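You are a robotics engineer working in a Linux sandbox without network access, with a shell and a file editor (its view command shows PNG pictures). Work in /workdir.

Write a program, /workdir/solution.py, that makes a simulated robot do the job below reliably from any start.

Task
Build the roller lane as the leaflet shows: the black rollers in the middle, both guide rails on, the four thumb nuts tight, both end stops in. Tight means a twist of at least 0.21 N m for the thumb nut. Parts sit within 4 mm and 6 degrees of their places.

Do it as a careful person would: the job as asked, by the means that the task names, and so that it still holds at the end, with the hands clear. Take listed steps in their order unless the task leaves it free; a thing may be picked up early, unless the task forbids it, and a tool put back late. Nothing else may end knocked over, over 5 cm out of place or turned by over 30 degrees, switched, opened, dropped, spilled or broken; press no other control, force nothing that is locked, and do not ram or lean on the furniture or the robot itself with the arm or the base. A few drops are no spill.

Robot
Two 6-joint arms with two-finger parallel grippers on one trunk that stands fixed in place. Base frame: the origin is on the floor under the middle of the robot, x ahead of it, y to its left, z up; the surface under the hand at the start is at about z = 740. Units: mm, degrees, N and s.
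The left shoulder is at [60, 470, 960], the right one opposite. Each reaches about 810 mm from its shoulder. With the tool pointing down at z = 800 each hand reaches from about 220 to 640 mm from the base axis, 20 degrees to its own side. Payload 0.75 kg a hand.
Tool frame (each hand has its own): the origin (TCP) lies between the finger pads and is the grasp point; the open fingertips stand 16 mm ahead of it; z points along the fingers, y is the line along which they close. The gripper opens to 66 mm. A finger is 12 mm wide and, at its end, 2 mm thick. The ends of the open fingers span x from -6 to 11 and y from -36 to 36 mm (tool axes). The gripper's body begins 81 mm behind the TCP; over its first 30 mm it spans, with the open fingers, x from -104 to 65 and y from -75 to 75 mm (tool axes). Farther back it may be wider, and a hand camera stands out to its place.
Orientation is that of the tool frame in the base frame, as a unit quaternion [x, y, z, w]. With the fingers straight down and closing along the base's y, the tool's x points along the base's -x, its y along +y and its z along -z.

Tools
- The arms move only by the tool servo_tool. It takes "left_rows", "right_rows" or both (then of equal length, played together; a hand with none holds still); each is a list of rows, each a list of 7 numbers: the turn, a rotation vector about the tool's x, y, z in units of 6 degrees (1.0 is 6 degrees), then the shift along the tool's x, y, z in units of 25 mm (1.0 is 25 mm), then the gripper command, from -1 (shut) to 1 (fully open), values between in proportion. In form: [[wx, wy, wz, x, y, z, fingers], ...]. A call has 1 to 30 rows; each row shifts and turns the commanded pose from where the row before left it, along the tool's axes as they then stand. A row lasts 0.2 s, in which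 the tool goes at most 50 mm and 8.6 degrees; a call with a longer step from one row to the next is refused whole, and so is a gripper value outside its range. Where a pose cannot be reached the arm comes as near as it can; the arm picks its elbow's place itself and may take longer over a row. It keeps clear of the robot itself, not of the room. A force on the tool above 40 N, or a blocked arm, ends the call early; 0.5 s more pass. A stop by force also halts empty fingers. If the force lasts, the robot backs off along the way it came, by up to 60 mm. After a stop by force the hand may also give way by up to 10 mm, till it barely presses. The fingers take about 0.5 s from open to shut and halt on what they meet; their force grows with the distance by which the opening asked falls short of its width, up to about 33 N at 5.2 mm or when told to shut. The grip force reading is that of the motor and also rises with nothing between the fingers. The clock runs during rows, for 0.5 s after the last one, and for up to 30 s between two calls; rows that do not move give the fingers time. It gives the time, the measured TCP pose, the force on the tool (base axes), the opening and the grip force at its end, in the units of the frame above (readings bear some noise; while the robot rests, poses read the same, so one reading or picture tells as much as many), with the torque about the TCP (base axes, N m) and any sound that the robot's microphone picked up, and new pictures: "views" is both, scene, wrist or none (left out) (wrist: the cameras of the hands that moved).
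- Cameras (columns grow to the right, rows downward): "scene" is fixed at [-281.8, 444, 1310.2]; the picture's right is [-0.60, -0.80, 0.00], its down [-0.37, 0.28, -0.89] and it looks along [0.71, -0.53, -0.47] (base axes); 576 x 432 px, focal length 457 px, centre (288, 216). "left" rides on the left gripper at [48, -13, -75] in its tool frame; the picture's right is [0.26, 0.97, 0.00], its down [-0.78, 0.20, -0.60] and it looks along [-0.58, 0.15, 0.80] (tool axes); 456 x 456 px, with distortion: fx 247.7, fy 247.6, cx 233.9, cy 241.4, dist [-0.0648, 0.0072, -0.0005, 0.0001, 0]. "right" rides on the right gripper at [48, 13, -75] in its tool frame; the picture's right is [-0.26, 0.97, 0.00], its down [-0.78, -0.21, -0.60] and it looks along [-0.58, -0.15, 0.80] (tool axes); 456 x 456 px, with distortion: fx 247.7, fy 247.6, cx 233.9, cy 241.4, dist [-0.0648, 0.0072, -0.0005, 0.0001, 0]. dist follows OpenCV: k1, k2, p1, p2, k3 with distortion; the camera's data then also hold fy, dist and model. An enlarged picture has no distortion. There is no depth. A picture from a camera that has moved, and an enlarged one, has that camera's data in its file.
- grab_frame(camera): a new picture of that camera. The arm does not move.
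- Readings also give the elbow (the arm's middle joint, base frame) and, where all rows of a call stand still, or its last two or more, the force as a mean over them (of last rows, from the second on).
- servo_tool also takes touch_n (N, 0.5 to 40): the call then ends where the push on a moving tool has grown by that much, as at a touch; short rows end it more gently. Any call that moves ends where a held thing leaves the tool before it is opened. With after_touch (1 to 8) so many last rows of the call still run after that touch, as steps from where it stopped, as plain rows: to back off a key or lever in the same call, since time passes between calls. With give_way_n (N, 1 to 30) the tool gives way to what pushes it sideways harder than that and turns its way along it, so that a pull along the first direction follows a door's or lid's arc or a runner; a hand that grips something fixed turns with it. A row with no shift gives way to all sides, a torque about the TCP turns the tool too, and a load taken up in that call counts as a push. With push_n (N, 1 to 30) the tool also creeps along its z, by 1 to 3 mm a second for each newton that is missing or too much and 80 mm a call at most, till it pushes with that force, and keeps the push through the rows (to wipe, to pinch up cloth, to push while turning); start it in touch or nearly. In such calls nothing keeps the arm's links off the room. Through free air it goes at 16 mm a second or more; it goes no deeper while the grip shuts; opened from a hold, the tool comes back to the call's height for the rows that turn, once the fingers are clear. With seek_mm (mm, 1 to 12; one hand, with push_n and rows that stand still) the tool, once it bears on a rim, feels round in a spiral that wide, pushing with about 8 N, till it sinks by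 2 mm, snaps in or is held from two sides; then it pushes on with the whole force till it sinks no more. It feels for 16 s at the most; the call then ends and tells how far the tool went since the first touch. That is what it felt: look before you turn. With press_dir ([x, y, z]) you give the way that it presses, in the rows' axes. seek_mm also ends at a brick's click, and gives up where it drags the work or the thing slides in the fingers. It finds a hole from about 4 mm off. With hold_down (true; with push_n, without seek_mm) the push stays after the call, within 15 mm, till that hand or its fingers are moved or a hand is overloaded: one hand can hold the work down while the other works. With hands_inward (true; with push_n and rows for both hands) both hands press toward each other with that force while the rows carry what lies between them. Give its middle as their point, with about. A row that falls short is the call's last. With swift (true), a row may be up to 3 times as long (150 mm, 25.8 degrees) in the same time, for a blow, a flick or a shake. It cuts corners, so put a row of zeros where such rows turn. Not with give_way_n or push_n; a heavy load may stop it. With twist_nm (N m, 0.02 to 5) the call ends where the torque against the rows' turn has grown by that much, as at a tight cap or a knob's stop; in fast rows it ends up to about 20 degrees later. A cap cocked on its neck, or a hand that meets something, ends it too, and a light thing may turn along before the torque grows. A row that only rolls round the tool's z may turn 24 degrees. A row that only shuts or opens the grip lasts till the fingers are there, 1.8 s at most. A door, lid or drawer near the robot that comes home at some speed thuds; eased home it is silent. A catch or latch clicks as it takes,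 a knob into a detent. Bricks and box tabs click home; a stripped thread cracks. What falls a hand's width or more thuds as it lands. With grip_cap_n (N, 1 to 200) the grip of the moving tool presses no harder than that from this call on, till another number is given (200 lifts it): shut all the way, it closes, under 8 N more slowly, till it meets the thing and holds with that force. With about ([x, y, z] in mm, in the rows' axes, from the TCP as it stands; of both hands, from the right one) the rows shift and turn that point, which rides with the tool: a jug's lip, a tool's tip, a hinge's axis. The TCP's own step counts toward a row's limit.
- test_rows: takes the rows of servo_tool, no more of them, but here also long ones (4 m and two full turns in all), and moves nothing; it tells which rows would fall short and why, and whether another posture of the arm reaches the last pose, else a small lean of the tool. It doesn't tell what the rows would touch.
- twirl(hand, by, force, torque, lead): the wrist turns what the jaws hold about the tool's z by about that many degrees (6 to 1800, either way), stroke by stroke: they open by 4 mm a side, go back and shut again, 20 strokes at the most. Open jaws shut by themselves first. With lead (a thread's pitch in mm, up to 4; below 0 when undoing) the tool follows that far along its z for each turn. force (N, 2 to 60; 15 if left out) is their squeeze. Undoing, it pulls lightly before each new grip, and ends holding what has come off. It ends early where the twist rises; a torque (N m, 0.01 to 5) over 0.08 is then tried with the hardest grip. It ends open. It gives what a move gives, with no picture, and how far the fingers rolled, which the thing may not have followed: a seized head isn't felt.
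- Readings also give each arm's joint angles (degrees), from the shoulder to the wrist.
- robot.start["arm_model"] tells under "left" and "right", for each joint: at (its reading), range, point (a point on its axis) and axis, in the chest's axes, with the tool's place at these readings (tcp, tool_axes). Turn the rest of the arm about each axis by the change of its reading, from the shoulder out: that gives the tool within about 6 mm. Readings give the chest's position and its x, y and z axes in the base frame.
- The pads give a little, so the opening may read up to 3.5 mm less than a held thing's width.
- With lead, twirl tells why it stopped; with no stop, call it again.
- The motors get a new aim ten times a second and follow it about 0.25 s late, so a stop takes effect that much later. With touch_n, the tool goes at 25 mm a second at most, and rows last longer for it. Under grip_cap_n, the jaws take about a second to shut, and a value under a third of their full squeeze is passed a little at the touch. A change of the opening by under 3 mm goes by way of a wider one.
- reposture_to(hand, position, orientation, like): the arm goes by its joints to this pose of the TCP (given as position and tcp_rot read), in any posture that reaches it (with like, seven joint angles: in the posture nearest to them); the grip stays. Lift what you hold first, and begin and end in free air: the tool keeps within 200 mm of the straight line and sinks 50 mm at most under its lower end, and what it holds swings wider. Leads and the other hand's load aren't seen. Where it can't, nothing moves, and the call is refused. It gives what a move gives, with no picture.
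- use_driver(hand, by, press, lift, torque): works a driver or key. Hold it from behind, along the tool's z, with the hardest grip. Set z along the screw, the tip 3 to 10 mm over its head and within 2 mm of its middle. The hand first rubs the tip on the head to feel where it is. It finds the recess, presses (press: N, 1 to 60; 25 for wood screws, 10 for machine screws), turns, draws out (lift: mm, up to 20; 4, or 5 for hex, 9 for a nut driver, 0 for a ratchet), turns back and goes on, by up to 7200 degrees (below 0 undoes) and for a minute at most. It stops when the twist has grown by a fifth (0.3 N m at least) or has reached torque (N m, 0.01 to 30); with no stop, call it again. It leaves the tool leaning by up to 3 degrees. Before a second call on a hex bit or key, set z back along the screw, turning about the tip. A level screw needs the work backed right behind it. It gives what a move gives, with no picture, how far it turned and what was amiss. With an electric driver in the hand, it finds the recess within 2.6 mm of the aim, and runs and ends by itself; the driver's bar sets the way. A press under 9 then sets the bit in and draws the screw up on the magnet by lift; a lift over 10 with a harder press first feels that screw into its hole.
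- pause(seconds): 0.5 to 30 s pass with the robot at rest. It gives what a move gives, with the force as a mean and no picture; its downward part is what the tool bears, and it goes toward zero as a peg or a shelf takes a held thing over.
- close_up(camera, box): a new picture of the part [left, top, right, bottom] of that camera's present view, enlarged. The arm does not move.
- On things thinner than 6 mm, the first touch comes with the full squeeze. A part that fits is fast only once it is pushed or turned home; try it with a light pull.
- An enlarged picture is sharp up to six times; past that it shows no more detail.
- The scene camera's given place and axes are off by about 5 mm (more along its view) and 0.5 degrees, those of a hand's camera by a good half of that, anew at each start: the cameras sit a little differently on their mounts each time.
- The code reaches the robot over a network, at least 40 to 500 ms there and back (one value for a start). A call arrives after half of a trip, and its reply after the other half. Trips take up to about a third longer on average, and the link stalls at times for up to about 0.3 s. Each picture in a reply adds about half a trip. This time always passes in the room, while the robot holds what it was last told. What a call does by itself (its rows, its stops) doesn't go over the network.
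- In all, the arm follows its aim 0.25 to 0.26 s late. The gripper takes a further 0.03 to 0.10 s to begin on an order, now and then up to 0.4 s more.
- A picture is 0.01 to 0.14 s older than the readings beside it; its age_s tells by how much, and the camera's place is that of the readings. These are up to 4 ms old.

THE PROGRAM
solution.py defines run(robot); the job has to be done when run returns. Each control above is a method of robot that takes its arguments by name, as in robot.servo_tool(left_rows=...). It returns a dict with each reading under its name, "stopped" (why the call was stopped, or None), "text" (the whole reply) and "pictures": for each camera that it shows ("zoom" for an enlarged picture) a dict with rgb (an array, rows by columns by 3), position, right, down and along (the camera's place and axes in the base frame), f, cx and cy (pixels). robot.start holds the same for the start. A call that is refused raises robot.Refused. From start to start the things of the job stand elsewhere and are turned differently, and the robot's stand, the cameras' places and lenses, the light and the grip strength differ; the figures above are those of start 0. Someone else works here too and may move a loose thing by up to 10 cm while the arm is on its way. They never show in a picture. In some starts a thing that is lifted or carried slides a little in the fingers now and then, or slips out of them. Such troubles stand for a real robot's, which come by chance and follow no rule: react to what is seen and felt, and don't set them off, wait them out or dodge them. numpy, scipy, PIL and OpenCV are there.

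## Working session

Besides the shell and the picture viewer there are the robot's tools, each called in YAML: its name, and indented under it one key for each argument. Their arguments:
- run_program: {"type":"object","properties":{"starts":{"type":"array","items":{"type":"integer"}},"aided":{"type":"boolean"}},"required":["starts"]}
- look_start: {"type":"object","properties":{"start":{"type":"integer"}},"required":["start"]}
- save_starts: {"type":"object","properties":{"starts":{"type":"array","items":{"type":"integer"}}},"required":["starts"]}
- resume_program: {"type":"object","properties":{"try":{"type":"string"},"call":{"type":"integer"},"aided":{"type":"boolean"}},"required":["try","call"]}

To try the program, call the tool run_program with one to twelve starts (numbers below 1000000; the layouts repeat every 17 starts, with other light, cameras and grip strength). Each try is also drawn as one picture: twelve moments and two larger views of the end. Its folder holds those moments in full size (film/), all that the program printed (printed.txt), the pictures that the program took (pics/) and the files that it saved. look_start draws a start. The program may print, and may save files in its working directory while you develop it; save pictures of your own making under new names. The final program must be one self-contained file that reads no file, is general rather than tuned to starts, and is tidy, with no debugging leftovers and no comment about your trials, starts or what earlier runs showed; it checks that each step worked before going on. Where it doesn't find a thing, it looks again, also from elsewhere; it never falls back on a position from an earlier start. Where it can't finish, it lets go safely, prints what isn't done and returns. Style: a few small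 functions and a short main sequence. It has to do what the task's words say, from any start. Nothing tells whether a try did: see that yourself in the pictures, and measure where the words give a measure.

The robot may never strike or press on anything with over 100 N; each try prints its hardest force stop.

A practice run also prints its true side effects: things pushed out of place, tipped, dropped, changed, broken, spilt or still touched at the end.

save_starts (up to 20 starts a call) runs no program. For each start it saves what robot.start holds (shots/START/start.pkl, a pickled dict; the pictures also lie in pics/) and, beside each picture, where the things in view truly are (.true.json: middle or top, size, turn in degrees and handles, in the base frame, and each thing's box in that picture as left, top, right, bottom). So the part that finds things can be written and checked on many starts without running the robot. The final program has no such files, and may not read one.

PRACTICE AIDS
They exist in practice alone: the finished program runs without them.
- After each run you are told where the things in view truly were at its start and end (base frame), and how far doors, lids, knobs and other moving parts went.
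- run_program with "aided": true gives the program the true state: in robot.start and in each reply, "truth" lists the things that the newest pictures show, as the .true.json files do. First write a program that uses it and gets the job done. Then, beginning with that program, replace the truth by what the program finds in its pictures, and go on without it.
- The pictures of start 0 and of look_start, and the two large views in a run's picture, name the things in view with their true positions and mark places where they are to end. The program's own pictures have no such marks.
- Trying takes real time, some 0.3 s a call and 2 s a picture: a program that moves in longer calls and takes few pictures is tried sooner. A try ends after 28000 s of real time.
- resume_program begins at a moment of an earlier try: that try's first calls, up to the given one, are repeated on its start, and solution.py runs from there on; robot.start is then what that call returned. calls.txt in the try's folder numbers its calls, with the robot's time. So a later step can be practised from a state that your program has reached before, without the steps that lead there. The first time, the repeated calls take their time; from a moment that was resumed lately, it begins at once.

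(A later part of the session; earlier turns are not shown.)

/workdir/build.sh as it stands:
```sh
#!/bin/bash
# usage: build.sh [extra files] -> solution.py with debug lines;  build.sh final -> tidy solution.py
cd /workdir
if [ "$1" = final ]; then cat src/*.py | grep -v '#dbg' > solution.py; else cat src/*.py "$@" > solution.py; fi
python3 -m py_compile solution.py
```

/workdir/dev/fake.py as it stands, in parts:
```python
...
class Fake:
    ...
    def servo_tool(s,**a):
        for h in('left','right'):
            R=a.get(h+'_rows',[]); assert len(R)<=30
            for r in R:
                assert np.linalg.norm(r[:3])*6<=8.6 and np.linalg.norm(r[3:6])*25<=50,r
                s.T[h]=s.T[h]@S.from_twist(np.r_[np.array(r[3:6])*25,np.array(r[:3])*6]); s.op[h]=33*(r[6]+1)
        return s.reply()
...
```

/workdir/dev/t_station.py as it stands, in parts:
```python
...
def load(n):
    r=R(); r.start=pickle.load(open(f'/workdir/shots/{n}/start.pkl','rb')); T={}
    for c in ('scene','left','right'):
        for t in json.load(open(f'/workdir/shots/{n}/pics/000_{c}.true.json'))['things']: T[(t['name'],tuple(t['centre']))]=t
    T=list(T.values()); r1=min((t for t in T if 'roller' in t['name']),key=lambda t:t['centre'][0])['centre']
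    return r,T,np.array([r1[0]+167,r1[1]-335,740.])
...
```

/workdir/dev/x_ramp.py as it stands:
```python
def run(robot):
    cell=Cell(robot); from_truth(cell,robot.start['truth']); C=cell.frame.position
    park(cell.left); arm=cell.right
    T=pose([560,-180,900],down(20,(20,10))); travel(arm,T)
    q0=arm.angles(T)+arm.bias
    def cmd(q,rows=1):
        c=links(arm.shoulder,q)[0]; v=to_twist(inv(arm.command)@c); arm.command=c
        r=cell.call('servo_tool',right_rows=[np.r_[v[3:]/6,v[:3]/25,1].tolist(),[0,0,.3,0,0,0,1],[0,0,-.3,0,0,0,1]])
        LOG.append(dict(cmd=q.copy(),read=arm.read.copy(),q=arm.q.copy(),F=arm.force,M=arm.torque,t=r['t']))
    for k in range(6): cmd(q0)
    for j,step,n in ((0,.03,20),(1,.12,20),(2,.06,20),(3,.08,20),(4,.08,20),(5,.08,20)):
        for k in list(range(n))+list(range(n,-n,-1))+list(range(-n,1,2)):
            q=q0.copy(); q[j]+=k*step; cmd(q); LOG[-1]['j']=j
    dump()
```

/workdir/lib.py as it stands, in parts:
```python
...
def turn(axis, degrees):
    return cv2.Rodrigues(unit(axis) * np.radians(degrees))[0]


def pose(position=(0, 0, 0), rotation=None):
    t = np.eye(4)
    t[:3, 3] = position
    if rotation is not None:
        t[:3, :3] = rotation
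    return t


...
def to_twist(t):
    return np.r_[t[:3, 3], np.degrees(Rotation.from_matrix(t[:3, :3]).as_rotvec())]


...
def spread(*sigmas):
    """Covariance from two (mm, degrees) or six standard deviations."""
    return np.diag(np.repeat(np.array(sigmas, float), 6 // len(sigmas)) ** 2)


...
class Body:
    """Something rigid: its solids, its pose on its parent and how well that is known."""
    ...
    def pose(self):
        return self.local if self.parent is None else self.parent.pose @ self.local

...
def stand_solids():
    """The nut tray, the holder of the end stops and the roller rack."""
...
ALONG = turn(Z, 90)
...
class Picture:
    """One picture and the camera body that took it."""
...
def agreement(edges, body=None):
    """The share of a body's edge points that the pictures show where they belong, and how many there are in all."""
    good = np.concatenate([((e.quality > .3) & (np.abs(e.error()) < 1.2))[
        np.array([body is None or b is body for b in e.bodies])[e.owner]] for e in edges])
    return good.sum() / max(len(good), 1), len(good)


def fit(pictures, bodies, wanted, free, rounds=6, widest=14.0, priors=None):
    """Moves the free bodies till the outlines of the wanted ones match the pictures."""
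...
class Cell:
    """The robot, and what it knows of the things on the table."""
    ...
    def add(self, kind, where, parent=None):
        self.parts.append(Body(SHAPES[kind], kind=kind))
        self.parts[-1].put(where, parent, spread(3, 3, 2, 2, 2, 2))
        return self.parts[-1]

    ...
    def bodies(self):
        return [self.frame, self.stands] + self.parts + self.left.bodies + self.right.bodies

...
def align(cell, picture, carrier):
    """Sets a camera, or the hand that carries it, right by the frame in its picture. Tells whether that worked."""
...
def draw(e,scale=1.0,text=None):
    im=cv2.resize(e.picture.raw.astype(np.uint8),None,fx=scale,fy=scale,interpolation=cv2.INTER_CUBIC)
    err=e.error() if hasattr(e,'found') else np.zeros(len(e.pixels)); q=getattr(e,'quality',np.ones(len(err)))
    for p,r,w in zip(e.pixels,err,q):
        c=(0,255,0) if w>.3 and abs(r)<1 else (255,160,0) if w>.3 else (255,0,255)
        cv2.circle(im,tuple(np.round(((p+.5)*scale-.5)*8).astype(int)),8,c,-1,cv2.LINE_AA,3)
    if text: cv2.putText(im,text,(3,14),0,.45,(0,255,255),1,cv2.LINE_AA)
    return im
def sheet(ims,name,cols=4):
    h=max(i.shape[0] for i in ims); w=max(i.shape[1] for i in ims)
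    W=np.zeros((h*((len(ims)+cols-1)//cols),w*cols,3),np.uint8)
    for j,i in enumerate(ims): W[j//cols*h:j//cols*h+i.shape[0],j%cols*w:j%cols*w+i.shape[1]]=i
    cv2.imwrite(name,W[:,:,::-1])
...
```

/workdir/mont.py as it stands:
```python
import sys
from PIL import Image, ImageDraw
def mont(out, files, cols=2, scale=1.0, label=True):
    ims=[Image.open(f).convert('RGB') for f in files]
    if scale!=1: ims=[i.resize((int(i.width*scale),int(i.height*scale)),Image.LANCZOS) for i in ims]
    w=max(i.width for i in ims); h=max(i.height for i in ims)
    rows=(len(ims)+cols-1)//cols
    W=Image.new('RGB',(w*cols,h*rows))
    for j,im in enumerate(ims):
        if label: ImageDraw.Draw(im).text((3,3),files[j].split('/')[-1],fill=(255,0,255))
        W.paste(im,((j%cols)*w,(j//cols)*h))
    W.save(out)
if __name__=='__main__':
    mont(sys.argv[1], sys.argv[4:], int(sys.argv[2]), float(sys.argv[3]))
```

run_program:
  starts: [0,8,13]
  aided: true

```text
start 0: the program ran to its end; ended at 303 s after 151 calls; force stops 1, the hardest at 40 N; side effects: none; picture: runs/016_start0/film.png
truly, at the start (base frame, mm): short steel roller middle [328.0, 285.0, 771.0], turned -180.0 degrees; short rubber roller middle [484.0, 285.0, 771.0], turned -180.0 degrees; short rubber roller middle [562.0, 285.0, 771.0], turned -180.0 degrees; short steel roller middle [406.0, 285.0, 771.0], turned -180.0 degrees; guide rail middle [264.0, -154.0, 758.0], turned -90.0 degrees; guide rail middle [347.0, -10.0, 758.0], turned -93.0 degrees; end stop middle [502.0, -390.0, 786.0], turned 0.0 degrees; end stop middle [558.0, -390.0, 786.0], turned 0.0 degrees; thumb nut middle [350.0, -248.0, 749.0], turned 61.0 degrees; thumb nut middle [345.0, -313.0,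 755.0], turned -93.0 degrees; thumb nut middle [347.0, -362.0, 755.0], turned -176.0 degrees; thumb nut middle [289.0, -458.0, 749.0], turned -155.0 degrees
truly, at the end (base frame, mm): short steel roller middle [494.0, -163.0, 794.0], turned -90.0 degrees; short rubber roller middle [484.0, 285.0, 771.0], turned -180.0 degrees; short rubber roller middle [562.0, 285.0, 771.0], turned -180.0 degrees; short steel roller middle [406.0, 285.0, 771.0], turned -180.0 degrees; guide rail middle [264.0, -154.0, 758.0], turned -90.0 degrees; guide rail middle [347.0, -10.0, 758.0], turned -93.0 degrees; end stop middle [502.0, -390.0, 786.0], turned 0.0 degrees; end stop middle [558.0, -390.0, 786.0], turned 0.0 degrees; thumb nut middle [350.0, -248.0, 749.0], turned 61.0 degrees; thumb nut middle [345.0, -313.0, 755.0], turned -93.0 degrees; thumb nut middle [347.0, -362.0, 755.0], turned -176.0 degrees; thumb nut middle [289.0, -458.0, 749.0], turned -155.0 degrees
Stopped: the steel is not seen in the fingers
Not done: steel roller 1, black roller 2, black roller 3, steel roller 4, far guide rail, near guide rail, far right thumb nut, near right thumb nut, far left thumb nut, near left thumb nut, left end stop, right end stop

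start 8: the program ran to its end; ended at 532 s after 261 calls; force stops 18, the hardest at 50 N; side effects: track roller is still touched; picture: runs/016_start8/film.png
truly, at the start (base frame, mm): short steel roller middle [378.0, 335.0, 771.0], turned 180.0 degrees; short rubber roller middle [534.0, 335.0, 771.0], turned 180.0 degrees; short rubber roller middle [612.0, 335.0, 771.0], turned 180.0 degrees; short steel roller middle [456.0, 335.0, 771.0], turned 180.0 degrees; guide rail middle [324.0, -85.0, 758.0], turned 95.0 degrees; guide rail middle [387.0, -27.0, 758.0], turned -90.0 degrees; end stop middle [552.0, -340.0, 786.0], turned 0.0 degrees; end stop middle [608.0, -340.0, 786.0], turned 0.0 degrees; thumb nut middle [461.0, -490.0, 749.0], turned 139.0 degrees; thumb nut middle [415.0, -322.0, 755.0], turned 114.0 degrees; thumb nut middle [489.0, -427.0, 749.0], turned 82.0 degrees; thumb nut middle [514.0, -203.0, 749.0], turned 3.0 degrees
truly, at the end (base frame, mm): short steel roller middle [547.0, -113.0, 794.0], turned -90.0 degrees; short rubber roller middle [543.0, -37.0, 797.0], turned -89.0 degrees; short rubber roller middle [612.0, 335.0, 771.0], turned 180.0 degrees; short steel roller middle [456.0, 335.0, 771.0], turned 180.0 degrees; guide rail middle [324.0, -85.0, 758.0], turned 95.0 degrees; guide rail middle [387.0, -27.0, 758.0], turned -90.0 degrees; end stop middle [552.0, -340.0, 786.0], turned 0.0 degrees; end stop middle [608.0, -340.0, 786.0], turned 0.0 degrees; thumb nut middle [461.0, -490.0, 749.0], turned 139.0 degrees; thumb nut middle [415.0, -322.0, 755.0], turned 114.0 degrees; thumb nut middle [489.0, -427.0, 749.0], turned 82.0 degrees; thumb nut middle [514.0, -203.0, 749.0], turned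 3.0 degrees; leaflet middle [785.0, -78.0, 873.0], turned -98.0 degrees
Stopped: the left arm was stopped on its way
Stopped: the left arm was stopped on its way
Not done: black roller 2, black roller 3, steel roller 4, far guide rail, near guide rail, far right thumb nut, near right thumb nut, far left thumb nut, near left thumb nut, left end stop, right end stop

start 13: the program ran to its end; ended at 256 s after 87 calls; force stops 0; side effects: none; picture: runs/016_start13/film.png
truly, at the start (base frame, mm): short steel roller middle [428.0, 385.0, 771.0], turned 180.0 degrees; short rubber roller middle [584.0, 385.0, 771.0], turned 180.0 degrees; short rubber roller middle [662.0, 385.0, 771.0], turned 180.0 degrees; short steel roller middle [506.0, 385.0, 771.0], turned 180.0 degrees; guide rail middle [380.0, 90.0, 758.0], turned -80.0 degrees; guide rail middle [463.0, 103.0, 758.0], turned 89.0 degrees; end stop middle [602.0, -290.0, 786.0], turned 0.0 degrees; end stop middle [658.0, -290.0, 786.0], turned 0.0 degrees; thumb nut middle [412.0, -405.0, 749.0], turned -35.0 degrees; thumb nut middle [448.0, -164.0, 749.0], turned -17.0 degrees; thumb nut middle [386.0, -159.0, 749.0], turned 87.0 degrees; thumb nut middle [594.0, 69.0, 749.0], turned 63.0 degrees
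truly, at the end (base frame, mm): short steel roller middle [428.0, 385.0, 771.0], turned 180.0 degrees; short rubber roller middle [584.0, 385.0, 771.0], turned 180.0 degrees; short rubber roller middle [662.0, 385.0, 771.0], turned 180.0 degrees; short steel roller middle [506.0, 385.0, 771.0], turned 180.0 degrees; guide rail middle [380.0, 90.0, 758.0], turned -80.0 degrees; guide rail middle [463.0, 103.0, 758.0], turned 89.0 degrees; end stop middle [602.0, -290.0, 786.0], turned 0.0 degrees; end stop middle [658.0, -290.0, 786.0], turned 0.0 degrees; thumb nut middle [412.0, -405.0, 749.0], turned -35.0 degrees; thumb nut middle [448.0, -164.0, 749.0], turned -17.0 degrees; thumb nut middle [386.0, -159.0, 749.0], turned 87.0 degrees; thumb nut middle [593.0, 257.0, 749.0], turned 37.0 degrees
Stopped: no hand can bring a part to the place of the steel roller 1
Not done: steel roller 1, black roller 2, black roller 3, steel roller 4, far guide rail, near guide rail, far right thumb nut, near right thumb nut, far left thumb nut, near left thumb nut, left end stop, right end stop
```

```bash
cd /workdir && grep -v "^travel" runs/016_start0/trace.txt | cut -c1-190 | sed 's/  */ /g' | head -90
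```

```text
align 0.84 [2.69 3.69]
align 0.88 [4.20 2.14]
align 0.93 [6.38 0.57]
align 0.80 [0.69 0.09]
align 0.75 [1.38 0.33]
dark [-0.14 -0.18 0.99 0.97]
 candidate rail 0 [350.96 -13.16 739.85] [0.79 159]
 candidate rail 1 [ 274.4 -158.05 752.22] [0.27 112]
 candidate rail 0 [ 268.65 -158. 739.8 ] [0.81 134]
 candidate rail 1 [ 274.4 -158.05 752.22] [0.27 112]
 candidate nut 0 [ 353.81 -365.53 744.93] [1.00 29]
 candidate nut 1 [ 286.45 -466.13 753.28] [0.39 18]
 candidate nut 2 [ 353.89 -315.96 763.97] [1.00 20]
 candidate nut 0 [ 352.33 -316.49 744.66] [1.00 29]
 candidate nut 1 [ 286.45 -466.13 753.28] [0.39 18]
 candidate nut 2 [ 353.89 -315.96 763.97] [1.00 20]
 candidate nut 0 [ 356.86 -251.22 739.14] [1.00 29]
 candidate nut 1 [ 286.5 -466.1 753.28] [0.39 18]
 candidate nut 2 [ 358.05 -250.2 758.72] [1.00 23]
 candidate nut 0 [ 296.27 -461.3 739.59] [1.00 31]
 candidate nut 1 [ 286.5 -466.1 753.28] [0.39 18]
 candidate nut 2 [ 297.11 -462.66 758.81] [1.00 24]
 know rail [-146.17 39.82 -0.1 ] [-1.34 -1.8 87.77] [err [ 1.2 -0.26 -0.11] true [-148. 40. 18.] -93.00 0]
 know rail [-228.24 -105.34 -0.23] [ -0.49 -0.66 -89.65] [err [ 2.73 -1.1 -0.23] true [-231. -104. 18.] -90.00 0]
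 know nut [-143.02 -312.74 4.86] [-0. -0.15 60.01] [err [ 4.96 -0.75 -0.74] true [-148. -312. 15.] -176.00 0]
 know nut [-144.91 -263.57 4.57] [ 0.05 -0.19 -0.04] [err [ 5.06 -0.58 -1.03] true [-150. -263. 15.] -93.00 0]
 know nut [-140.57 -198.26 -1.01] [ 0.13 -0.15 -0.1 ] [err [ 4.4 -0.28 -0.61] true [-145. -198. 9.] 61.00 0]
 know nut [-200.38 -408.92 -0.48] [-0.21 -0.15 6.13] [err [ 5.59 -0.89 -0.08] true [-206. -408. 9.] -155.00 0]
MOVE left steel [329.89 282.02 771. ] -> notch [ 0. 37.5 54.5] cost 3.19 grip 5.00 -15.00 tilt 16.00 call 17
sight steel [-0.16 0.14 0.1 0.06 -0.19 0.13] [0.71 89] [err [-0.14 -0.16 0.1 ] true [-167. 335. 31.] -180.00 90]
sight steel [ 0.11 0.05 0.14 0.02 -0.07 -0.08] [0.63 68] [err [-0.2 -0.05 0.24] true [-167. 335. 31.] -180.00 90]
gripped steel [ 0.49 -0.01 0.39 -0.22 -0.45 0.17] 48.60
locate steel [ 0.82 -0.36 -1.67 0.1 0.17 0.36] [[0.88 73] [0.85 95] [0.66 80]]
in hand [err [-0.27 1.01 0.87] true [-3. 36. 87.] -92.00 89]
 down 39.5 h 40.3 lag -0.3 stalls 0 [-0.54 1.11 -0.54 0.94]
 down 37.0 h 39.0 lag 0.8 stalls 0 [1.34 2.92 1.34 2.38]
 down 34.5 h 38.1 lag 2.0 stalls 0 [-0.23 1.96 -0.23 2.52]
 down 32.0 h 36.9 lag 3.5 stalls 0 [-0.21 0.91 -0.22 1.25]
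 down 29.5 h 36.5 lag 4.9 stalls 0 [-0.79 0.04 -0.79 0.34]
 down 27.0 h 33.8 lag 6.0 stalls 0 [-0.41 -0.3 -0.41 0.04]
 down 24.5 h 31.7 lag 6.0 stalls 0 [ 0.82 0.41 0.81 -0.77]
 down 22.0 h 29.4 lag 6.0 stalls 0 [ 0.1 -1.32 0.1 -1.24]
 down 19.5 h 25.3 lag 6.0 stalls 0 [ 0.43 -1.5 0.43 -1.1 ]
 down 17.0 h 25.2 lag 5.8 stalls 0 [-0.59 0.77 -0.59 0.77]
 down 14.5 h 23.1 lag 6.0 stalls 0 [-0.71 0.96 -0.71 0.6 ]
 down 12.0 h 17.2 lag 6.0 stalls 0 [ 0.38 -0.42 0.38 -0.7 ]
 down 9.5 h 16.9 lag 5.2 stalls 0 [ 0.28 -0.04 0.28 -0.68]
 down 7.0 h 14.9 lag 6.0 stalls 0 [ 0.27 0.34 0.26 -0.28]
 down 4.5 h 9.0 lag 6.0 stalls 0 [ 1.02 -1.4 1.01 -0.27]
 down 2.0 h 9.9 lag 6.0 stalls 0 [-1.49 0.46 -1.49 0.72]
 down -0.5 h 7.1 lag 6.0 stalls 0 [-0.83 0.87 -0.84 0.87]
 down -3.0 h 2.0 lag 6.0 stalls 0 [ 1.25 -0.21 1.24 -1.07]
 down -5.5 h 1.1 lag 6.0 stalls 0 [ 0.49 -0.23 0.49 0.07]
 down -8.0 h 1.0 lag 6.0 stalls 0 [-0.02 -0.09 -0.02 0.16]
locate steel [0.14 0.53 0.72 0.46 0.32 0.11] [[0.72 60] [0.67 52] [0.41 96]]
 hunted [-1.94 3.61 -1.55 -1.4 -5.02 -4.09] [[0.50 82] [0.13 54] [0.40 88]]
 hunted [ -0.29 -19.87 -57.26 -28.59 6.2 -5.93] [[0.04 45] [0.00 7] [0.09 47]]
PLACED notch 0.62 0.27 0.34 [err [-0.14 0.19 1.34] true [ 0. 37. 54.] -90.00 90]
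MOVE right steel [496.75 -15.79 795.34] -> steel roller 1 [ 0. -112.5 54.5] cost 0.57 grip 5.00 -15.00 tilt 0.00 call 65
sight steel [ 0.06 0.35 -0.83 -0.04 -0.01 -0.22] [0.63 101] [err [-0.19 -0.38 0.65] true [ 0. 37. 54.] -90.00 90]
sight steel [-0.35 0.83 -0.16 0.05 -0.47 -0.43] [0.76 75] [err [ 0.16 -1.22 0.73] true [ 0. 37. 54.] -90.00 90]
gripped steel [ 1.46 -1.27 -2.61 -0.08 -0.14 0.31] 48.80
 STOP 89 servo_tool stopped in row 7 (right hand): the force on the tool passed its limit at 40 N (the readings are from after the stop); the commanded pose is now the measured one
TROUBLE the right hand was stopped call 89
MOVE right steel [492.31 -22.11 823.27] -> steel roller 1 [ 0. -112.5 54.5] cost 0.00 grip 4.28 -14.86 tilt 0.00 call 90
locate steel [ 1.46 -0.28 -2.48 0.12 6.43 -0.45] [[0.58 69] [0.30 130] [0.54 57]]
 hunted [ -3.56 -0.04 -29.86 -1.18 -9.5 2.02] [[0.05 99] [0.18 104] [0.04 72]]
 hunted [ -5.15 -0.27 -41.55 1.69 -12.06 -10.52] [[0.03 96] [0.06 108] [0.15 74]]
TROUBLE the steel is not seen in the fingers call 95
MOVE right steel [ 491.69 -170.78 867.45] -> steel roller 1 [ 0. -112.5 54.5] cost 0.00 grip 5.21 -14.72 tilt 0.00 call 96
locate steel [ 1.35 0.03 -2.12 0.12 5.61 -0.56] [[0.59 68] [0.25 124] [0.45 55]]
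 hunted [ -6.25 -1.95 -26.85 -1.51 -8.38 2.31] [[0.07 90] [0.20 107] [0.03 63]]
 hunted [ -9.65 1.8 -28.2 5.97 -25.92 -14.04] [[0.00 94] [0.09 112] [0.04 45]]
TROUBLE the steel is not seen in the fingers call 102
MOVE right steel [ 491.07 -168.57 867.03] -> steel roller 1 [ 0. -112.5 54.5] cost 0.00 grip 5.33 -14.69 tilt 0.00 call 103
locate steel [ 1.63 0.18 -1.62 0.02 5.44 -0.59] [[0.58 65] [0.29 119] [0.57 54]]
 hunted [ -0.08 -0.6 -18.13 2.97 -4.44 1.16] [[0.31 96] [0.24 107] [0.19 59]]
 hunted [ -3.17 3.48 -36.45 2.51 -8.3 -13.57] [[0.01 76] [0.05 94] [0.21 70]]
TROUBLE the steel is not seen in the fingers call 109
MOVE right steel [ 489.26 -169.93 868.86] -> steel roller 1 [ 0. -112.5 54.5] cost 0.00 grip 5.34 -14.71 tilt 0.00 call 110
locate steel [ 1.85 0.4 -1.54 0.1 5.45 -0.64] [[0.55 67] [0.26 119] [0.60 60]]
 hunted [-0.04 -2.35 -9.98 4.94 6.12 2.07] [[0.34 65] [0.35 107] [0.39 70]]
 hunted [ -7.27 -2.16 -38.06 -7.48 -11.4 -18.52] [[0.00 82] [0.04 113] [0.09 75]]
TROUBLE the steel is not seen in the fingers call 116
MOVE right steel [ 493.9 -166.96 834.7 ] -> notch [ 0. -112.5 54.5] cost 0.00 grip 5.59 -14.67 tilt 0.00 call 116
locate steel [ 1.95 0.2 -0.12 -0.2 3.97 -0.82] [[0.57 67] [0.14 116] [0.56 52]]
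 hunted [ 0.48 0.55 -6.11 4.28 8.55 -0.28] [[0.97 60] [0.75 113] [0.39 70]]
 hunted [ 7.68 -3.45 -30.41 -15.85 -14.3 15.75] [[0.05 129] [0.06 99] [0.09 91]]
in hand [err [ 0.98 0.36 -0.35] true [ -5. -116. 86.] -71.00 99]
 down 39.5 h 41.4 lag -0.9 stalls 0 [-0.53 -1.13 -0.54 -1.28]
```

```bash
cd /workdir && grep -v "candidate\|down" runs/016_start8/trace.txt | cut -c1-150 | sed 's/  */ /g; s/(the readings.*//; s/the force on the tool passed its limit//' | sed -n '14,75p'; grep -v "candidate\|down\|travel" runs/016_start13/trace.txt | cut -c1-150 | sed 's/  */ /g' | head -24
```

```text
travel left 8 0.00 [ 0.11 -0.41 1. -0.54 -0.27 0.33]
travel right 7 0.00 [-0.52 -1.02 0.19 0.24 0.02 -0.73]
 know rail [-155.79 -26.84 -1.19] [ 0.96 0.56 -88.48] [err [ 2.13 -0.14 -1.2 ] true [-158. -27. 18.] -90.00 0]
 know rail [-218.33 -83.44 0.11] [ 0.93 -1.28 96.21] [err [2.62 1.12 0.11] true [-221. -85. 18.] 95.00 0]
 know nut [-125.47 -322.36 4.7 ] [ -0.07 -0.06 124.34] [err [ 4.52 -0.36 -0.9 ] true [-130. -322. 15.] 114.00 0]
 know nut [ -50.23 -425.86 -0.32] [0.12 0.12 0.92] [err [5.79 1.12 0.08] true [ -56. -427. 9.] 82.00 0]
 know nut [ -78.28 -488.01 0.82] [ 0.36 -0.24 172.72] [err [5.76 1.97 1.22] true [ -84. -490. 9.] 139.00 0]
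travel left 8 0.00 [ 0.08 -0.54 0.86 -0.19 -0.61 0.01]
travel right 7 0.00 [-0.25 -0.56 0.69 -0.04 -0.46 -0.28]
 know rail [-157.42 -27.99 -0.63] [ 0.31 0.5 -89.3 ] [err [ 0.62 -1.15 -0.63] true [-158. -27. 18.] -90.00 0]
 know rail [-220.46 -85.39 0.76] [ 0.18 -0.45 95.49] [err [ 0.49 -0.52 0.76] true [-221. -85. 18.] 95.00 0]
 know nut [-128.73 -322.91 4.36] [ -0.14 -0.12 124.37] [err [ 1.24 -0.91 -1.24] true [-130. -322. 15.] 114.00 0]
 know nut [ -50.23 -425.86 -0.32] [0.12 0.12 0.92] [err [5.79 1.12 0.08] true [ -56. -427. 9.] 82.00 0]
 know nut [ -82.57 -488.6 0.44] [ 0.19 -0.34 172.74] [err [1.45 1.36 0.84] true [ -84. -490. 9.] 139.00 0]
 know nut [ -30.41 -202.71 -1.01] [ -0.29 -0.02 -63.98] [err [ 0.62 0.33 -0.61] true [ -31. -203. 9.] 3.00 0]
MOVE left steel [361.93 339.72 771. ] -> notch [ 0. -37.5 54.5] cost 3.78 grip 0.37 12.00 tilt 40.00 call 21
travel right 12 0.00 [-0.1 -0.75 0.21 0.38 -0.46 -0.09]
travel left 19 0.00 [ 0.01 -0.73 0.13 -0.81 -0.22 0.44]
sight steel [ 0. -0.25 0. -0. 0.01 0.2 ] [0.77 13] [err [0.25 0. 0. ] true [-167. 335. 31.] 180.00 90]
sight steel [ 0. 0.32 -0.01 -0. -0. -0. ] [0.53 15] [err [-0.07 -0. -0. ] true [-167. 335. 31.] 180.00 90]
gripped steel [-0.46 0.16 0.53 0.1 -0.03 -0.2 ] 48.90
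travel left 26 0.00 [ 0.1 0.28 1.06 0.01 0.08 -0.11]
travel right 17 0.00 [-0.14 0.24 0.22 -0.03 -0.22 -0.02]
locate steel [-0.09 0.23 -0.08 -0.04 -0.12 0.18] [[0.58 31] [0.67 90] [0.41 76]]
 hunted [ -2.47 -0.57 -20.81 3.6 23.54 -2.11] [[0.00 95] [0.07 150] [0.09 75]]
 hunted [16.12 0.96 2.46 1.23 40.97 -8.96] [[0.03 150] [0.04 121] [0.06 77]]
in hand [err [ 0.76 -0.91 0.41] true [ -3. -33. 86.] -91.00 89]
locate steel [-1.21 -1.15 -0.07 -0.24 -0.28 0.81] [[0.64 33] [0.76 111] [0.66 101]]
PLACED notch 2.49 0.17 0.86 [err [-0.21 -1.42 1.19] true [ -1. -37. 54.] -90.00 90]
MOVE right steel [527.72 -33.7 795.19] -> steel roller 1 [ 0. -112.5 54.5] cost 1.17 grip -1.78 24.00 tilt 0.00 call 72
travel left 21 0.00 [ 0.11 -0.77 0.36 -1.07 -0.47 0.51]
travel right 18 0.00 [-0.14 -0.29 0.92 0.22 -0.18 -0.31]
sight steel [-0.9 0.41 0.49 -0.01 -0.03 -0.49] [1.00 31] [err [-1.12 -0.81 1.3 ] true [ -1. -37. 54.] -90.00 90]
sight steel [ 0.15 0.22 -0.13 0.01 0.16 -0.14] [0.81 42] [err [-0.97 -0.72 1.05] true [ -1. -37. 54.] -90.00 90]
gripped steel [-1.18 -0.26 -1.74 0.41 0.33 -0.32] 49.10
 STOP 87 servo_tool stopped in row 7 (right hand):  at 40 N 
TROUBLE the right hand was stopped call 87
MOVE right steel [524.06 -39.37 821.06] -> steel roller 1 [ 0. -112.5 54.5] cost 0.00 grip -1.41 23.67 tilt 0.00 call 88
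travel right 10 0.00 [ 0.09 -0.52 0.79 0.04 -0.27 0.03]
travel left 20 0.00 [ 0.03 0.75 0.03 -0.26 0.22 -0.19]
locate steel [-1.31 -0.75 0.77 0.04 -6.93 0.22] [[0.28 25] [0.79 139] [0.45 62]]
 hunted [ -0.06 1.76 -35.06 7.12 8.82 -0.92] [[0.02 44] [0.20 126] [0.19 80]]
 hunted [ 3.55 -0.92 -39.52 10.06 8.11 -5.89] [[0.05 42] [0.15 130] [0.10 68]]
in hand [err [-0.52 -1.1 1.23] true [ -3. -114. 95.] -90.00 97]
locate steel [ 0.92 -0.37 0.99 0.47 0.28 0.28] [[0.76 38] [0.87 124] [0.36 92]]
 hunted [ 0.28 8.46 -25.31 5.31 11.05 -1.02] [[0.00 15] [0.20 80] [0.04 71]]
 hunted [ 3.07 11.13 -27.42 10.04 9.91 -2.06] [[0.04 26] [0.22 74] [0.10 67]]
PLACED steel roller 1 1.23 0.43 0.40 [err [-1.08 0.13 1.49] true [ 2. -113. 54.] -90.00 90]
MOVE left black [517.93 339.72 771. ] -> black roller 2 [ 0. -37.5 54.5] cost 0.89 grip 0.37 12.00 tilt 40.00 call 120
travel right 19 0.00 [-0.96 -1.25 0.6 0.95 -0.93 -1.64]
travel left 35 0.00 [-0.09 0.75 0.14 -1.48 -0.51 0.58]
sight black [ 0.07 -0.05 -0.03 0.05 0.35 0.07] [1.00 136] [err [ 0.05 0.07 -0.03] true [-11. 335. 31.] 180.00 90]
sight black [ 0.64 0.02 -0.41 -0.05 -0.13 0.1 ] [0.97 147] [err [ 0.04 0.71 -0.45] true [-11. 335. 31.] 180.00 90]
gripped black [-0.67 -0.8 -0.66 -0.33 -0.1 -0.12] 48.70
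travel left 32 0.00 [-0.35 2.14 -1.75 0.3 0.8 -1.02]
travel right 19 0.00 [-0.18 -0.83 1.26 -0.1 -0.37 -0.53]
locate black [-1.81 0.5 2.4 0.25 -0.19 0.3 ] [[0.59 133] [0.91 116] [0.90 123]]
in hand [err [-0.45 -0.23 1.21] true [ -4. -37. 80.] -91.00 89]
TROUBLE the black does not go in call 243
 STOP 244 servo_tool stopped in row 11 (left hand):  at 40 N 
MOVE left black [526.8 -30.21 799.64] -> black roller 2 [ 0. -37.5 54.5] cost 0.82 grip 2.08 11.80 tilt 48.00 call 244
travel right 19 0.00 [-0.99 -0.99 0.26 0.96 -1.01 -1.89]
align 0.84 [11.41 1.95]
align 0.86 [21.12 3.28]
align 0.74 [12.42 0.60]
align 0.74 [8.17 0.22]
align 0.70 [2.60 0.25]
dark [ 0. -0.02 0.79 0.95]
 know rail [-130.31 53.2 -0.91] [ 1.12 1.49 -90.46] [err [ 1.76 -0.32 -0.92] true [-132. 53. 18.] 89.00 0]
 know rail [-214.28 40.08 1.29] [ -0.01 0.5 -79.63] [err [ 0.84 -0.01 1.29] true [-215. 40. 18.] -80.00 0]
 know nut [-205.3 -210.93 -1.01] [ 0.24 -0.34 -0.02] [err [ 3.65 -1.97 -0.61] true [-209. -209. 9.] 87.00 0]
 know nut [-144.16 -215.86 -0.46] [0.15 0.03 0.02] [err [ 2.85 -1.88 -0.06] true [-147. -214. 9.] -17.00 0]
 know nut [-175.99 -454.99 -0.56] [ 0.15 0.12 -117.37] [err [ 7. -0.01 -0.16] true [-183. -455. 9.] -35.00 0]
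 know rail [-130.54 51.78 -1.2 ] [ 0.65 1.2 -90.63] [err [ 1.57 -1.59 -1.2 ] true [-132. 53. 18.] 89.00 0]
 know rail [-214.33 37.55 -0.41] [ 0.72 1.64 -79.22] [err [ 0.9 -2.91 -0.42] true [-215. 40. 18.] -80.00 0]
 know nut [-205.7 -210.12 -1.19] [ 0.09 -0.58 -0.01] [err [ 3.21 -1.13 -0.79] true [-209. -209. 9.] 87.00 0]
 know nut [-144.49 -214.72 -0.69] [ 0.04 -0.02 0.06] [err [ 2.5 -0.72 -0.29] true [-147. -214. 9.] -17.00 0]
 know nut [-176.65 -455.61 -0.68] [ 0.23 0.18 -117.35] [err [ 6.34 -0.65 -0.28] true [-183. -455. 9.] -35.00 0]
 know nut [-0.07 19.69 -0.41] [ -0.36 -0.26 -120.02] [err [ 0.95 0.74 -0.01] true [-1. 19. 9.] 63.00 0]
MOVE left nut [585.54 84.92 739.59] -> table [ 0. 205. 0.] cost 2.69 grip -1.96 25.00 tilt 0.00 call 21
sight nut [0.71 0.29 0.39 0.07 0.02 0.04] [0.87 69] [err [ 0.84 -0.01 0.38] true [-1. 19. 9.] 63.00 0]
sight nut [ 0.31 0.01 0.48 0.16 -0.15 0.2 ] [0.80 80] [err [ 0.68 -0.24 0.86] true [-1. 19. 9.] 63.00 0]
gripped nut [-2.75 0.49 -4.18 0.09 0.29 0.47] 26.80
locate nut [ 0.27 -0.52 3.69 0.16 -0.11 0.26] [[0.91 47] [0.70 33] [0.00 48]]
 hunted [-3.39 -2.5 -3.12 -3.61 15.3 4.88] [[0.10 50] [0.24 38] [0.41 68]]
 hunted [ 10.68 -1.21 2.32 -3.57 -42.18 -7.64] [[0.66 77] [0.40 57] [0.00 36]]
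```

```bash
cd /workdir && cat > ov.py <<'E'
import sys; from mont import mont
d=sys.argv[1]; mont('/tmp/m.png',[f'runs/{d}/ov_{int(k):03d}.jpg' for k in sys.argv[4:]],int(sys.argv[2]),float(sys.argv[3]))
E
python3 ov.py 016_start0 3 0.85 1 2 3 5 6 7
```

```text
(no output)
```

View /tmp/m.png

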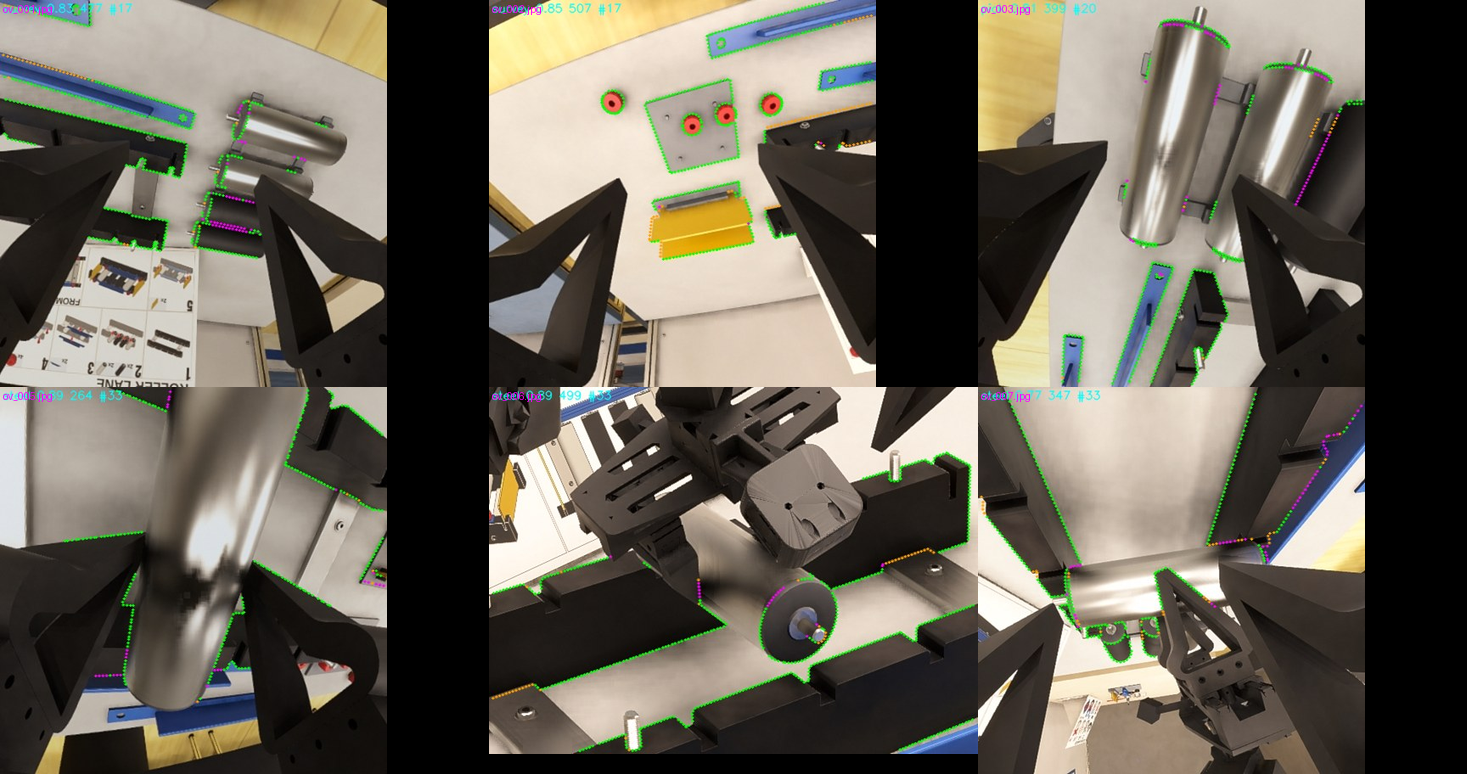

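```bash
cd /workdir && awk '/locate black/{f=1} f' runs/016_start8/trace.txt | sed 's/  */ /g' | grep -v travel | cut -c1-100 | awk 'NR<26 || NR%6==0' | head -42; grep -c SOUND runs/016*/trace.txt; ls runs/016_start8/film; tail -5 runs/016_start8/calls.txt; ls runs/016_start8/ov_* | tail -1
```

```text
locate black [-1.81 0.5 2.4 0.25 -0.19 0.3 ] [[0.59 133] [0.91 116] [0.90 123]]
in hand [err [-0.45 -0.23 1.21] true [ -4. -37. 80.] -91.00 89]
 down 39.5 h 39.8 lag -0.7 stalls 0 [0. 0.68 0.01 1.79]
 down 37.0 h 39.5 lag 0.3 stalls 0 [-0.08 -0.3 -0.06 1.5 ]
 down 34.5 h 39.3 lag 1.8 stalls 0 [-0.01 -0.13 0.01 0.73]
 down 32.0 h 40.5 lag 3.3 stalls 0 [-1.93 0.94 -1.93 1.45]
 down 29.7 h 35.5 lag 4.8 stalls 0 [ 0.58 -0.54 0.6 0.64]
 down 27.2 h 36.1 lag 5.8 stalls 0 [ 0.84 -0.32 0.86 0.98]
 down 24.7 h 38.2 lag 6.0 stalls 0 [-1.39 0.59 -1.39 1.62]
 down 26.2 h 37.2 lag 6.0 stalls 0 [-1.8 0.67 -1.8 0.37]
 down 25.2 h 37.1 lag 6.0 stalls 1 [-1.69 -0.1 -1.68 -0.39]
 down 25.1 h 41.9 lag 6.0 stalls 2 [-1.31 1.41 -1.3 1.8 ]
 down 29.9 h 38.0 lag 6.0 stalls 0 [ 1.03 -1.02 1.06 0.17]
 down 27.4 h 43.8 lag 6.0 stalls 0 [-0.59 1.07 -0.58 2.68]
 down 31.8 h 43.4 lag 6.0 stalls 1 [-0.1 0.43 -0.09 1.15]
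 down 31.4 h 38.7 lag 6.0 stalls 0 [ 0.73 -1.24 0.75 -0.59]
 down 28.9 h 33.5 lag 6.0 stalls 0 [ 0.88 -2.44 0.89 -1.61]
 down 26.4 h 37.5 lag 4.6 stalls 0 [-0.4 0.67 -0.4 0.69]
 down 25.5 h 37.4 lag 6.0 stalls 1 [-0.51 0.89 -0.51 0.88]
 down 25.4 h 38.4 lag 6.0 stalls 2 [-0.18 1.38 -0.18 2.16]
 down 26.4 h 39.7 lag 6.0 stalls 3 [-1.6 1.93 -1.6 2.7 ]
 down 27.7 h 35.1 lag 6.0 stalls 0 [-0.18 -1.76 -0.16 -1.6 ]
 down 25.2 h 36.2 lag 6.0 stalls 0 [0.96 0.27 0.97 0.69]
 down 24.2 h 36.8 lag 6.0 stalls 1 [-0.17 1.68 -0.17 2.25]
 down 24.8 h 35.7 lag 6.0 stalls 0 [-0.64 -1.79 -0.63 -1.44]
 down 22.0 h 29.6 lag 6.0 stalls 0 [-0.22 -0.88 -0.22 -0.39]
 down 17.7 h 29.1 lag 6.0 stalls 1 [-0.7 0.64 -0.7 0.99]
 down 13.1 h 25.0 lag 6.0 stalls 1 [-0.08 1.22 -0.08 0.68]
 down 9.5 h 20.1 lag 6.0 stalls 0 [0.44 0.76 0.45 0.85]
 down 5.3 h 16.6 lag 6.0 stalls 0 [ 1.01 -0.76 1.01 0.63]
 down 3.6 h 13.2 lag 6.0 stalls 0 [-0.69 -0.93 -0.69 0.03]
 down 3.7 h 17.1 lag 6.0 stalls 1 [-1.35 1.28 -1.34 1.66]
 down 5.5 h 16.2 lag 6.0 stalls 0 [ 0.64 -0.1 0.64 0.34]
 down -0.9 h 11.5 lag 6.0 stalls 3 [-1.56 0.73 -1.56 0.1 ]
 down -5.2 h 6.8 lag 6.0 stalls 1 [-1.52 -1.42 -1.52 -1.46]
 down -6.7 h 5.3 lag 6.0 stalls 4 [-1.81 -1.25 -1.81 -1.56]
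 STOP 244 servo_tool stopped in row 11 (left hand): the force on the tool passed its limit at 40 N (
 STOP 248 servo_tool stopped in row 4 (left hand): the force on the tool passed its limit at 40 N (t
 STOP 251 servo_tool stopped in row 4 (left hand): the force on the tool passed its limit at 40 N (t
TROUBLE the left arm was stopped on its way call 253
MOVE left black [526.02 -29.11 801.57] -> rack [-167. 335. 31.] cost 0.00 grip 2.08 11.80 tilt 0.00 
TROUBLE the left arm was stopped on its way call 259
runs/016_start0/trace.txt:0
runs/016_start13/trace.txt:0
runs/016_start8/trace.txt:0
00_0s.png
01_19s.png
02_68s.png
03_102s.png
04_135s.png
05_160s.png
06_209s.png
07_260s.png
08_324s.png
09_382s.png
10_477s.png
11_532s.png
257 522.0 s servo_tool
258 524.1 s servo_tool
259 527.2 s servo_tool
260 529.0 s servo_tool
261 532.1 s servo_tool
runs/016_start8/ov_025.jpg
```

```bash
cd /workdir && python3 mont.py /tmp/m.png 2 0.8 runs/016_start8/film/10_477s.png runs/016_start8/film/11_532s.png; python3 -c "
from PIL import Image; print(Image.open('/workdir/runs/016_start8/film.png').size)"; grep -n "text" dev/x_servo.py dev/x_ramp.py | head; grep -l "joint angles" runs/*/printed.txt | head
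```

```text
(1280, 1000)
runs/003_start6/printed.txt
runs/004_start7/printed.txt
runs/011_start0/printed.txt
```

View /tmp/m.png

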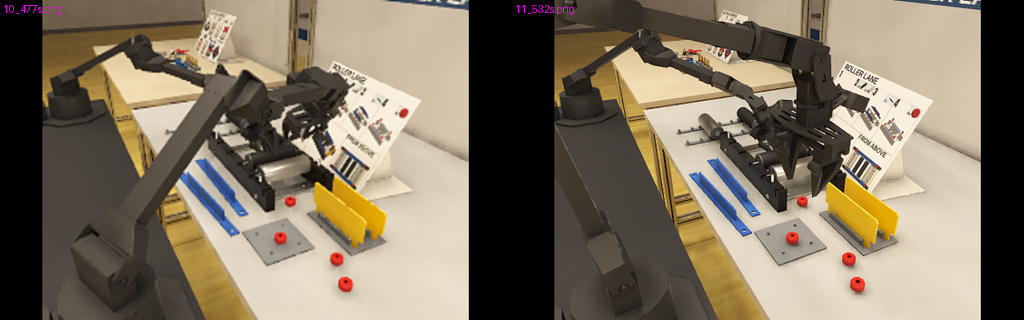

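```bash
cd /workdir && cat > solution.py <<'E'
import numpy as np
from scipy.spatial.transform import Rotation
np.set_printoptions(precision=1,suppress=True,linewidth=200)
def run(robot):
    def pr(tag,r): print(tag,np.array(r['left_position']),'F',np.array(r['left_wrist_force']),'q',np.delete(r['left_joint angles'],2)[1:3],r['left_opening'],(r['stopped'] or '')[:30])
    r=robot.start; print(sorted(r.keys())[:40]); pr('start',r)
    r=robot.pause(seconds=.5); pr('pause',r); print(r['text'][-400:])
    def mv(v,n=1,g=-1):
        nonlocal r
        R=Rotation.from_quat(r['left_tcp_rot']).as_matrix()
        r=robot.servo_tool(left_rows=[[0,0,0,*(R.T@np.array(v,float)/25/n),g]]*n); pr(str(v),r)
    for k in range(10): mv([0,0,5])
    mv([-10,10,0],2); mv([0,0,10],2); mv([-20,20,10],3); mv([0,0,10],2)
E
```

```text
(no output)
```

resume_program:
  try: "016_start8"
  call: 243

```text
start 8: the program ran to its end; ended at 496 s after 15 calls; force stops 7, the hardest at 43 N; side effects: track roller is still touched; picture: runs/017_start8/film.png
truly, at the start (base frame, mm): short steel roller middle [378.0, 335.0, 771.0], turned 180.0 degrees; short rubber roller middle [534.0, 335.0, 771.0], turned 180.0 degrees; short rubber roller middle [612.0, 335.0, 771.0], turned 180.0 degrees; short steel roller middle [456.0, 335.0, 771.0], turned 180.0 degrees; guide rail middle [324.0, -85.0, 758.0], turned 95.0 degrees; guide rail middle [387.0, -27.0, 758.0], turned -90.0 degrees; end stop middle [552.0, -340.0, 786.0], turned 0.0 degrees; end stop middle [608.0, -340.0, 786.0], turned 0.0 degrees; thumb nut middle [461.0, -490.0, 749.0], turned 139.0 degrees; thumb nut middle [415.0, -322.0, 755.0], turned 114.0 degrees; thumb nut middle [489.0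, -427.0, 749.0], turned 82.0 degrees; thumb nut middle [514.0, -203.0, 749.0], turned 3.0 degrees
truly, at the end (base frame, mm): short steel roller middle [546.0, -48.0, 800.0], turned -98.0 degrees; short rubber roller middle [530.0, 4.0, 816.0], turned -114.0 degrees; short rubber roller middle [612.0, 335.0, 771.0], turned 180.0 degrees; short steel roller middle [456.0, 335.0, 771.0], turned 180.0 degrees; guide rail middle [324.0, -85.0, 758.0], turned 95.0 degrees; guide rail middle [387.0, -27.0, 758.0], turned -90.0 degrees; end stop middle [552.0, -340.0, 786.0], turned 0.0 degrees; end stop middle [608.0, -340.0, 786.0], turned 0.0 degrees; thumb nut middle [461.0, -490.0, 749.0], turned 139.0 degrees; thumb nut middle [415.0, -322.0, 755.0], turned 114.0 degrees; thumb nut middle [489.0, -427.0, 749.0], turned 82.0 degrees; thumb nut middle [514.0, -203.0, 749.0], turned 3.0 degrees; leaflet middle [785.0, -78.0, 873.0], turned -98.0 degrees
['arm_model', 'chest axes', 'chest position', "left joints allow a turn about the tool's z of", 'left_elbow', 'left_finger_force', 'left_ft_torque', 'left_joint angles', 'left_opening', 'left_position', 'left_tcp_rot', 'left_wrist_force', 'pictures', 'right_elbow', 'right_finger_force', 'right_ft_torque', 'right_joint angles', 'right_opening', 'right_position', 'right_tcp_rot', 'right_wrist_force', 'stopped', 'stops so far', 't', 'text']
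start [590.4   5.1 850.9] F [-9.8 11.5  4.1] q [60.9 42. ] 48.8 
pause [590.3   5.2 850.9] F [-8.  11.5  2.1] q [60.9 41.9] 48.8 
ght_wrist_force: [-1.1, -0.7, -0.9]
right_mean force: [-0.09, 0.03, -0.07]
right_ft_torque: [0.02, -0.01, -0.02]
right_opening: 61.4
right_finger_force: 0.0
right_joint angles: [26.8, 57.5, 0.0, 36.3, 39.9, 75.0, -83.6]
right_elbow: [313.0, -340.1, 1072.1]
chest position: [-0.1, -0.0, 960.2]
chest axes: [[1.0, 0.0, 0.0], [0.0, 1.0, -0.0001], [0.0, 0.0001, 1.0]]
stops so far: 6, the hardest at 43 N
[0, 0, 5] [590.1   5.3 850.9] F [-5.9  8.1  0.1] q [60.9 41.8] 48.8 
[0, 0, 5] [588.7   5.  851.5] F [-10.5  11.   -2.7] q [60.9 41.4] 48.8 
[0, 0, 5] [587.9   4.5 852.2] F [-2.5  6.1 -3. ] q [61.  41.2] 48.8 
[0, 0, 5] [586.4   4.4 852.7] F [-4.3  6.  -4.1] q [61.  40.9] 48.8 
[0, 0, 5] [585.1   4.4 852.9] F [-5.8  7.9 -5.6] q [61.  40.6] 48.8 
[0, 0, 5] [583.6   4.5 853.4] F [-4.   6.6 -6. ] q [60.9 40.4] 48.8 
[0, 0, 5] [582.3   4.2 853.8] F [-2.5  6.1 -7.3] q [60.9 40.2] 48.8 
[0, 0, 5] [581.9   4.1 854.1] F [ 8.4 -1.9 -8.3] q [60.9 40.2] 48.8 
[0, 0, 5] [580.5   4.1 854.8] F [ 4.2 -1.1 -7.9] q [60.8 40.2] 48.8 
[0, 0, 5] [578.9   2.7 857.4] F [ 0.2  2.8 -7.9] q [60.7 39.5] 48.8 
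[-10, 10, 0] [567.7  10.3 846.9] F [ 27.2 -15.3  -9.8] q [57.6 47.6] 48.8 
[0, 0, 10] [566.1  11.  846. ] F [ 27.7 -17.9 -13.2] q [57.5 47.8] 48.8 
[-20, 20, 10] [560.5  18.8 829.6] F [-12.7   7.5  -2.4] q [57.3 50.6] 48.8 stopped in row 2 (left hand): 
[0, 0, 10] [559.2  19.8 830.1] F [-8.8  5.6 -4.3] q [57.4 50.3] 48.8
```

```bash
cd /workdir && ./build.sh dev/tools.py && cp solution.py lib.py && cat > dev/t_stands.py <<'E'
from t_station import *
res=[]; ims=[]
for n in range(17):
    r,T,C=load(n); cell=Cell(r); cell.frame.local=pose(C); arm=cell.right
    S=stand_solids(); tray=Body(S[:1],parent=cell.frame,cov=spread(6,6,.5,.05,.05,1)); hold=Body(S[1:6],parent=cell.frame,cov=spread(6,6,.5,.05,.05,1))
    for t in T:
        c=np.array(t['centre']); R=turn(Z,t['yaw'])
        if 'stop' in t['name']: cell.add('stop',pose(c-[0,0,41.3],ALONG),cell.frame)
        if 'rail' in t['name']: cell.add('rail',pose(c-[0,0,18],R),cell.frame)
        if 'nut' in t['name']: cell.add('nut',pose(c-[0,0,9.3],R),cell.frame)
    p=Picture(r.start['pictures']['right'],arm.camera); fit([p],cell.bodies(),arm.fingers,[arm.camera])
    if not align(cell,p,arm.tool): continue
    cell.stands.solids=S[6:]; B=cell.bodies()+[tray,hold]
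    e,c=fit([p],B,[cell.frame,tray,hold]+cell.parts,[arm.tool,tray,hold],8,8)
    res.append(np.r_[to_twist(tray.local)[[0,1,2,5]],to_twist(hold.local)[[0,1,2,5]]]); print(n,res[-1],agreement(e,tray),agreement(e,hold)) if n<5 else 0
    if n in (5,7,12): ims.append(draw(e[0],2)[:560,:560])
print(np.median(res,0),np.std(res,0)); sheet(ims,'/tmp/m.png',3)
E
cd dev; python3 t_stands.py
```

```text
0 [-5.16  0.4  -0.13  0.03  2.72  0.73  0.01  0.24] (np.float64(1.0), 67) (np.float64(0.8461538461538461), 13)
1 [-4.45 -0.28  0.01 -0.18 -3.45  0.13 -0.02 -0.37] (np.float64(1.0), 43) (np.float64(0.9), 20)
2 [-4.63  0.37  0.17 -0.11 -4.78  0.84 -0.02 -0.1 ] (np.float64(1.0), 73) (np.float64(0.9629629629629629), 27)
3 [-3.62  0.06  0.08 -0.25 -3.51  0.4  -0.02 -0.12] (np.float64(0.9807692307692307), 52) (np.float64(0.9583333333333334), 24)
4 [-4.26 -0.62  0.09 -0.15 -3.34 -0.03 -0.02 -0.22] (np.float64(1.0), 53) (np.float64(0.9615384615384616), 26)
[-5.    0.28  0.11  0.01 -3.85  0.4  -0.01 -0.12] [0.6  0.47 0.1  0.13 1.84 0.53 0.01 0.14]
```

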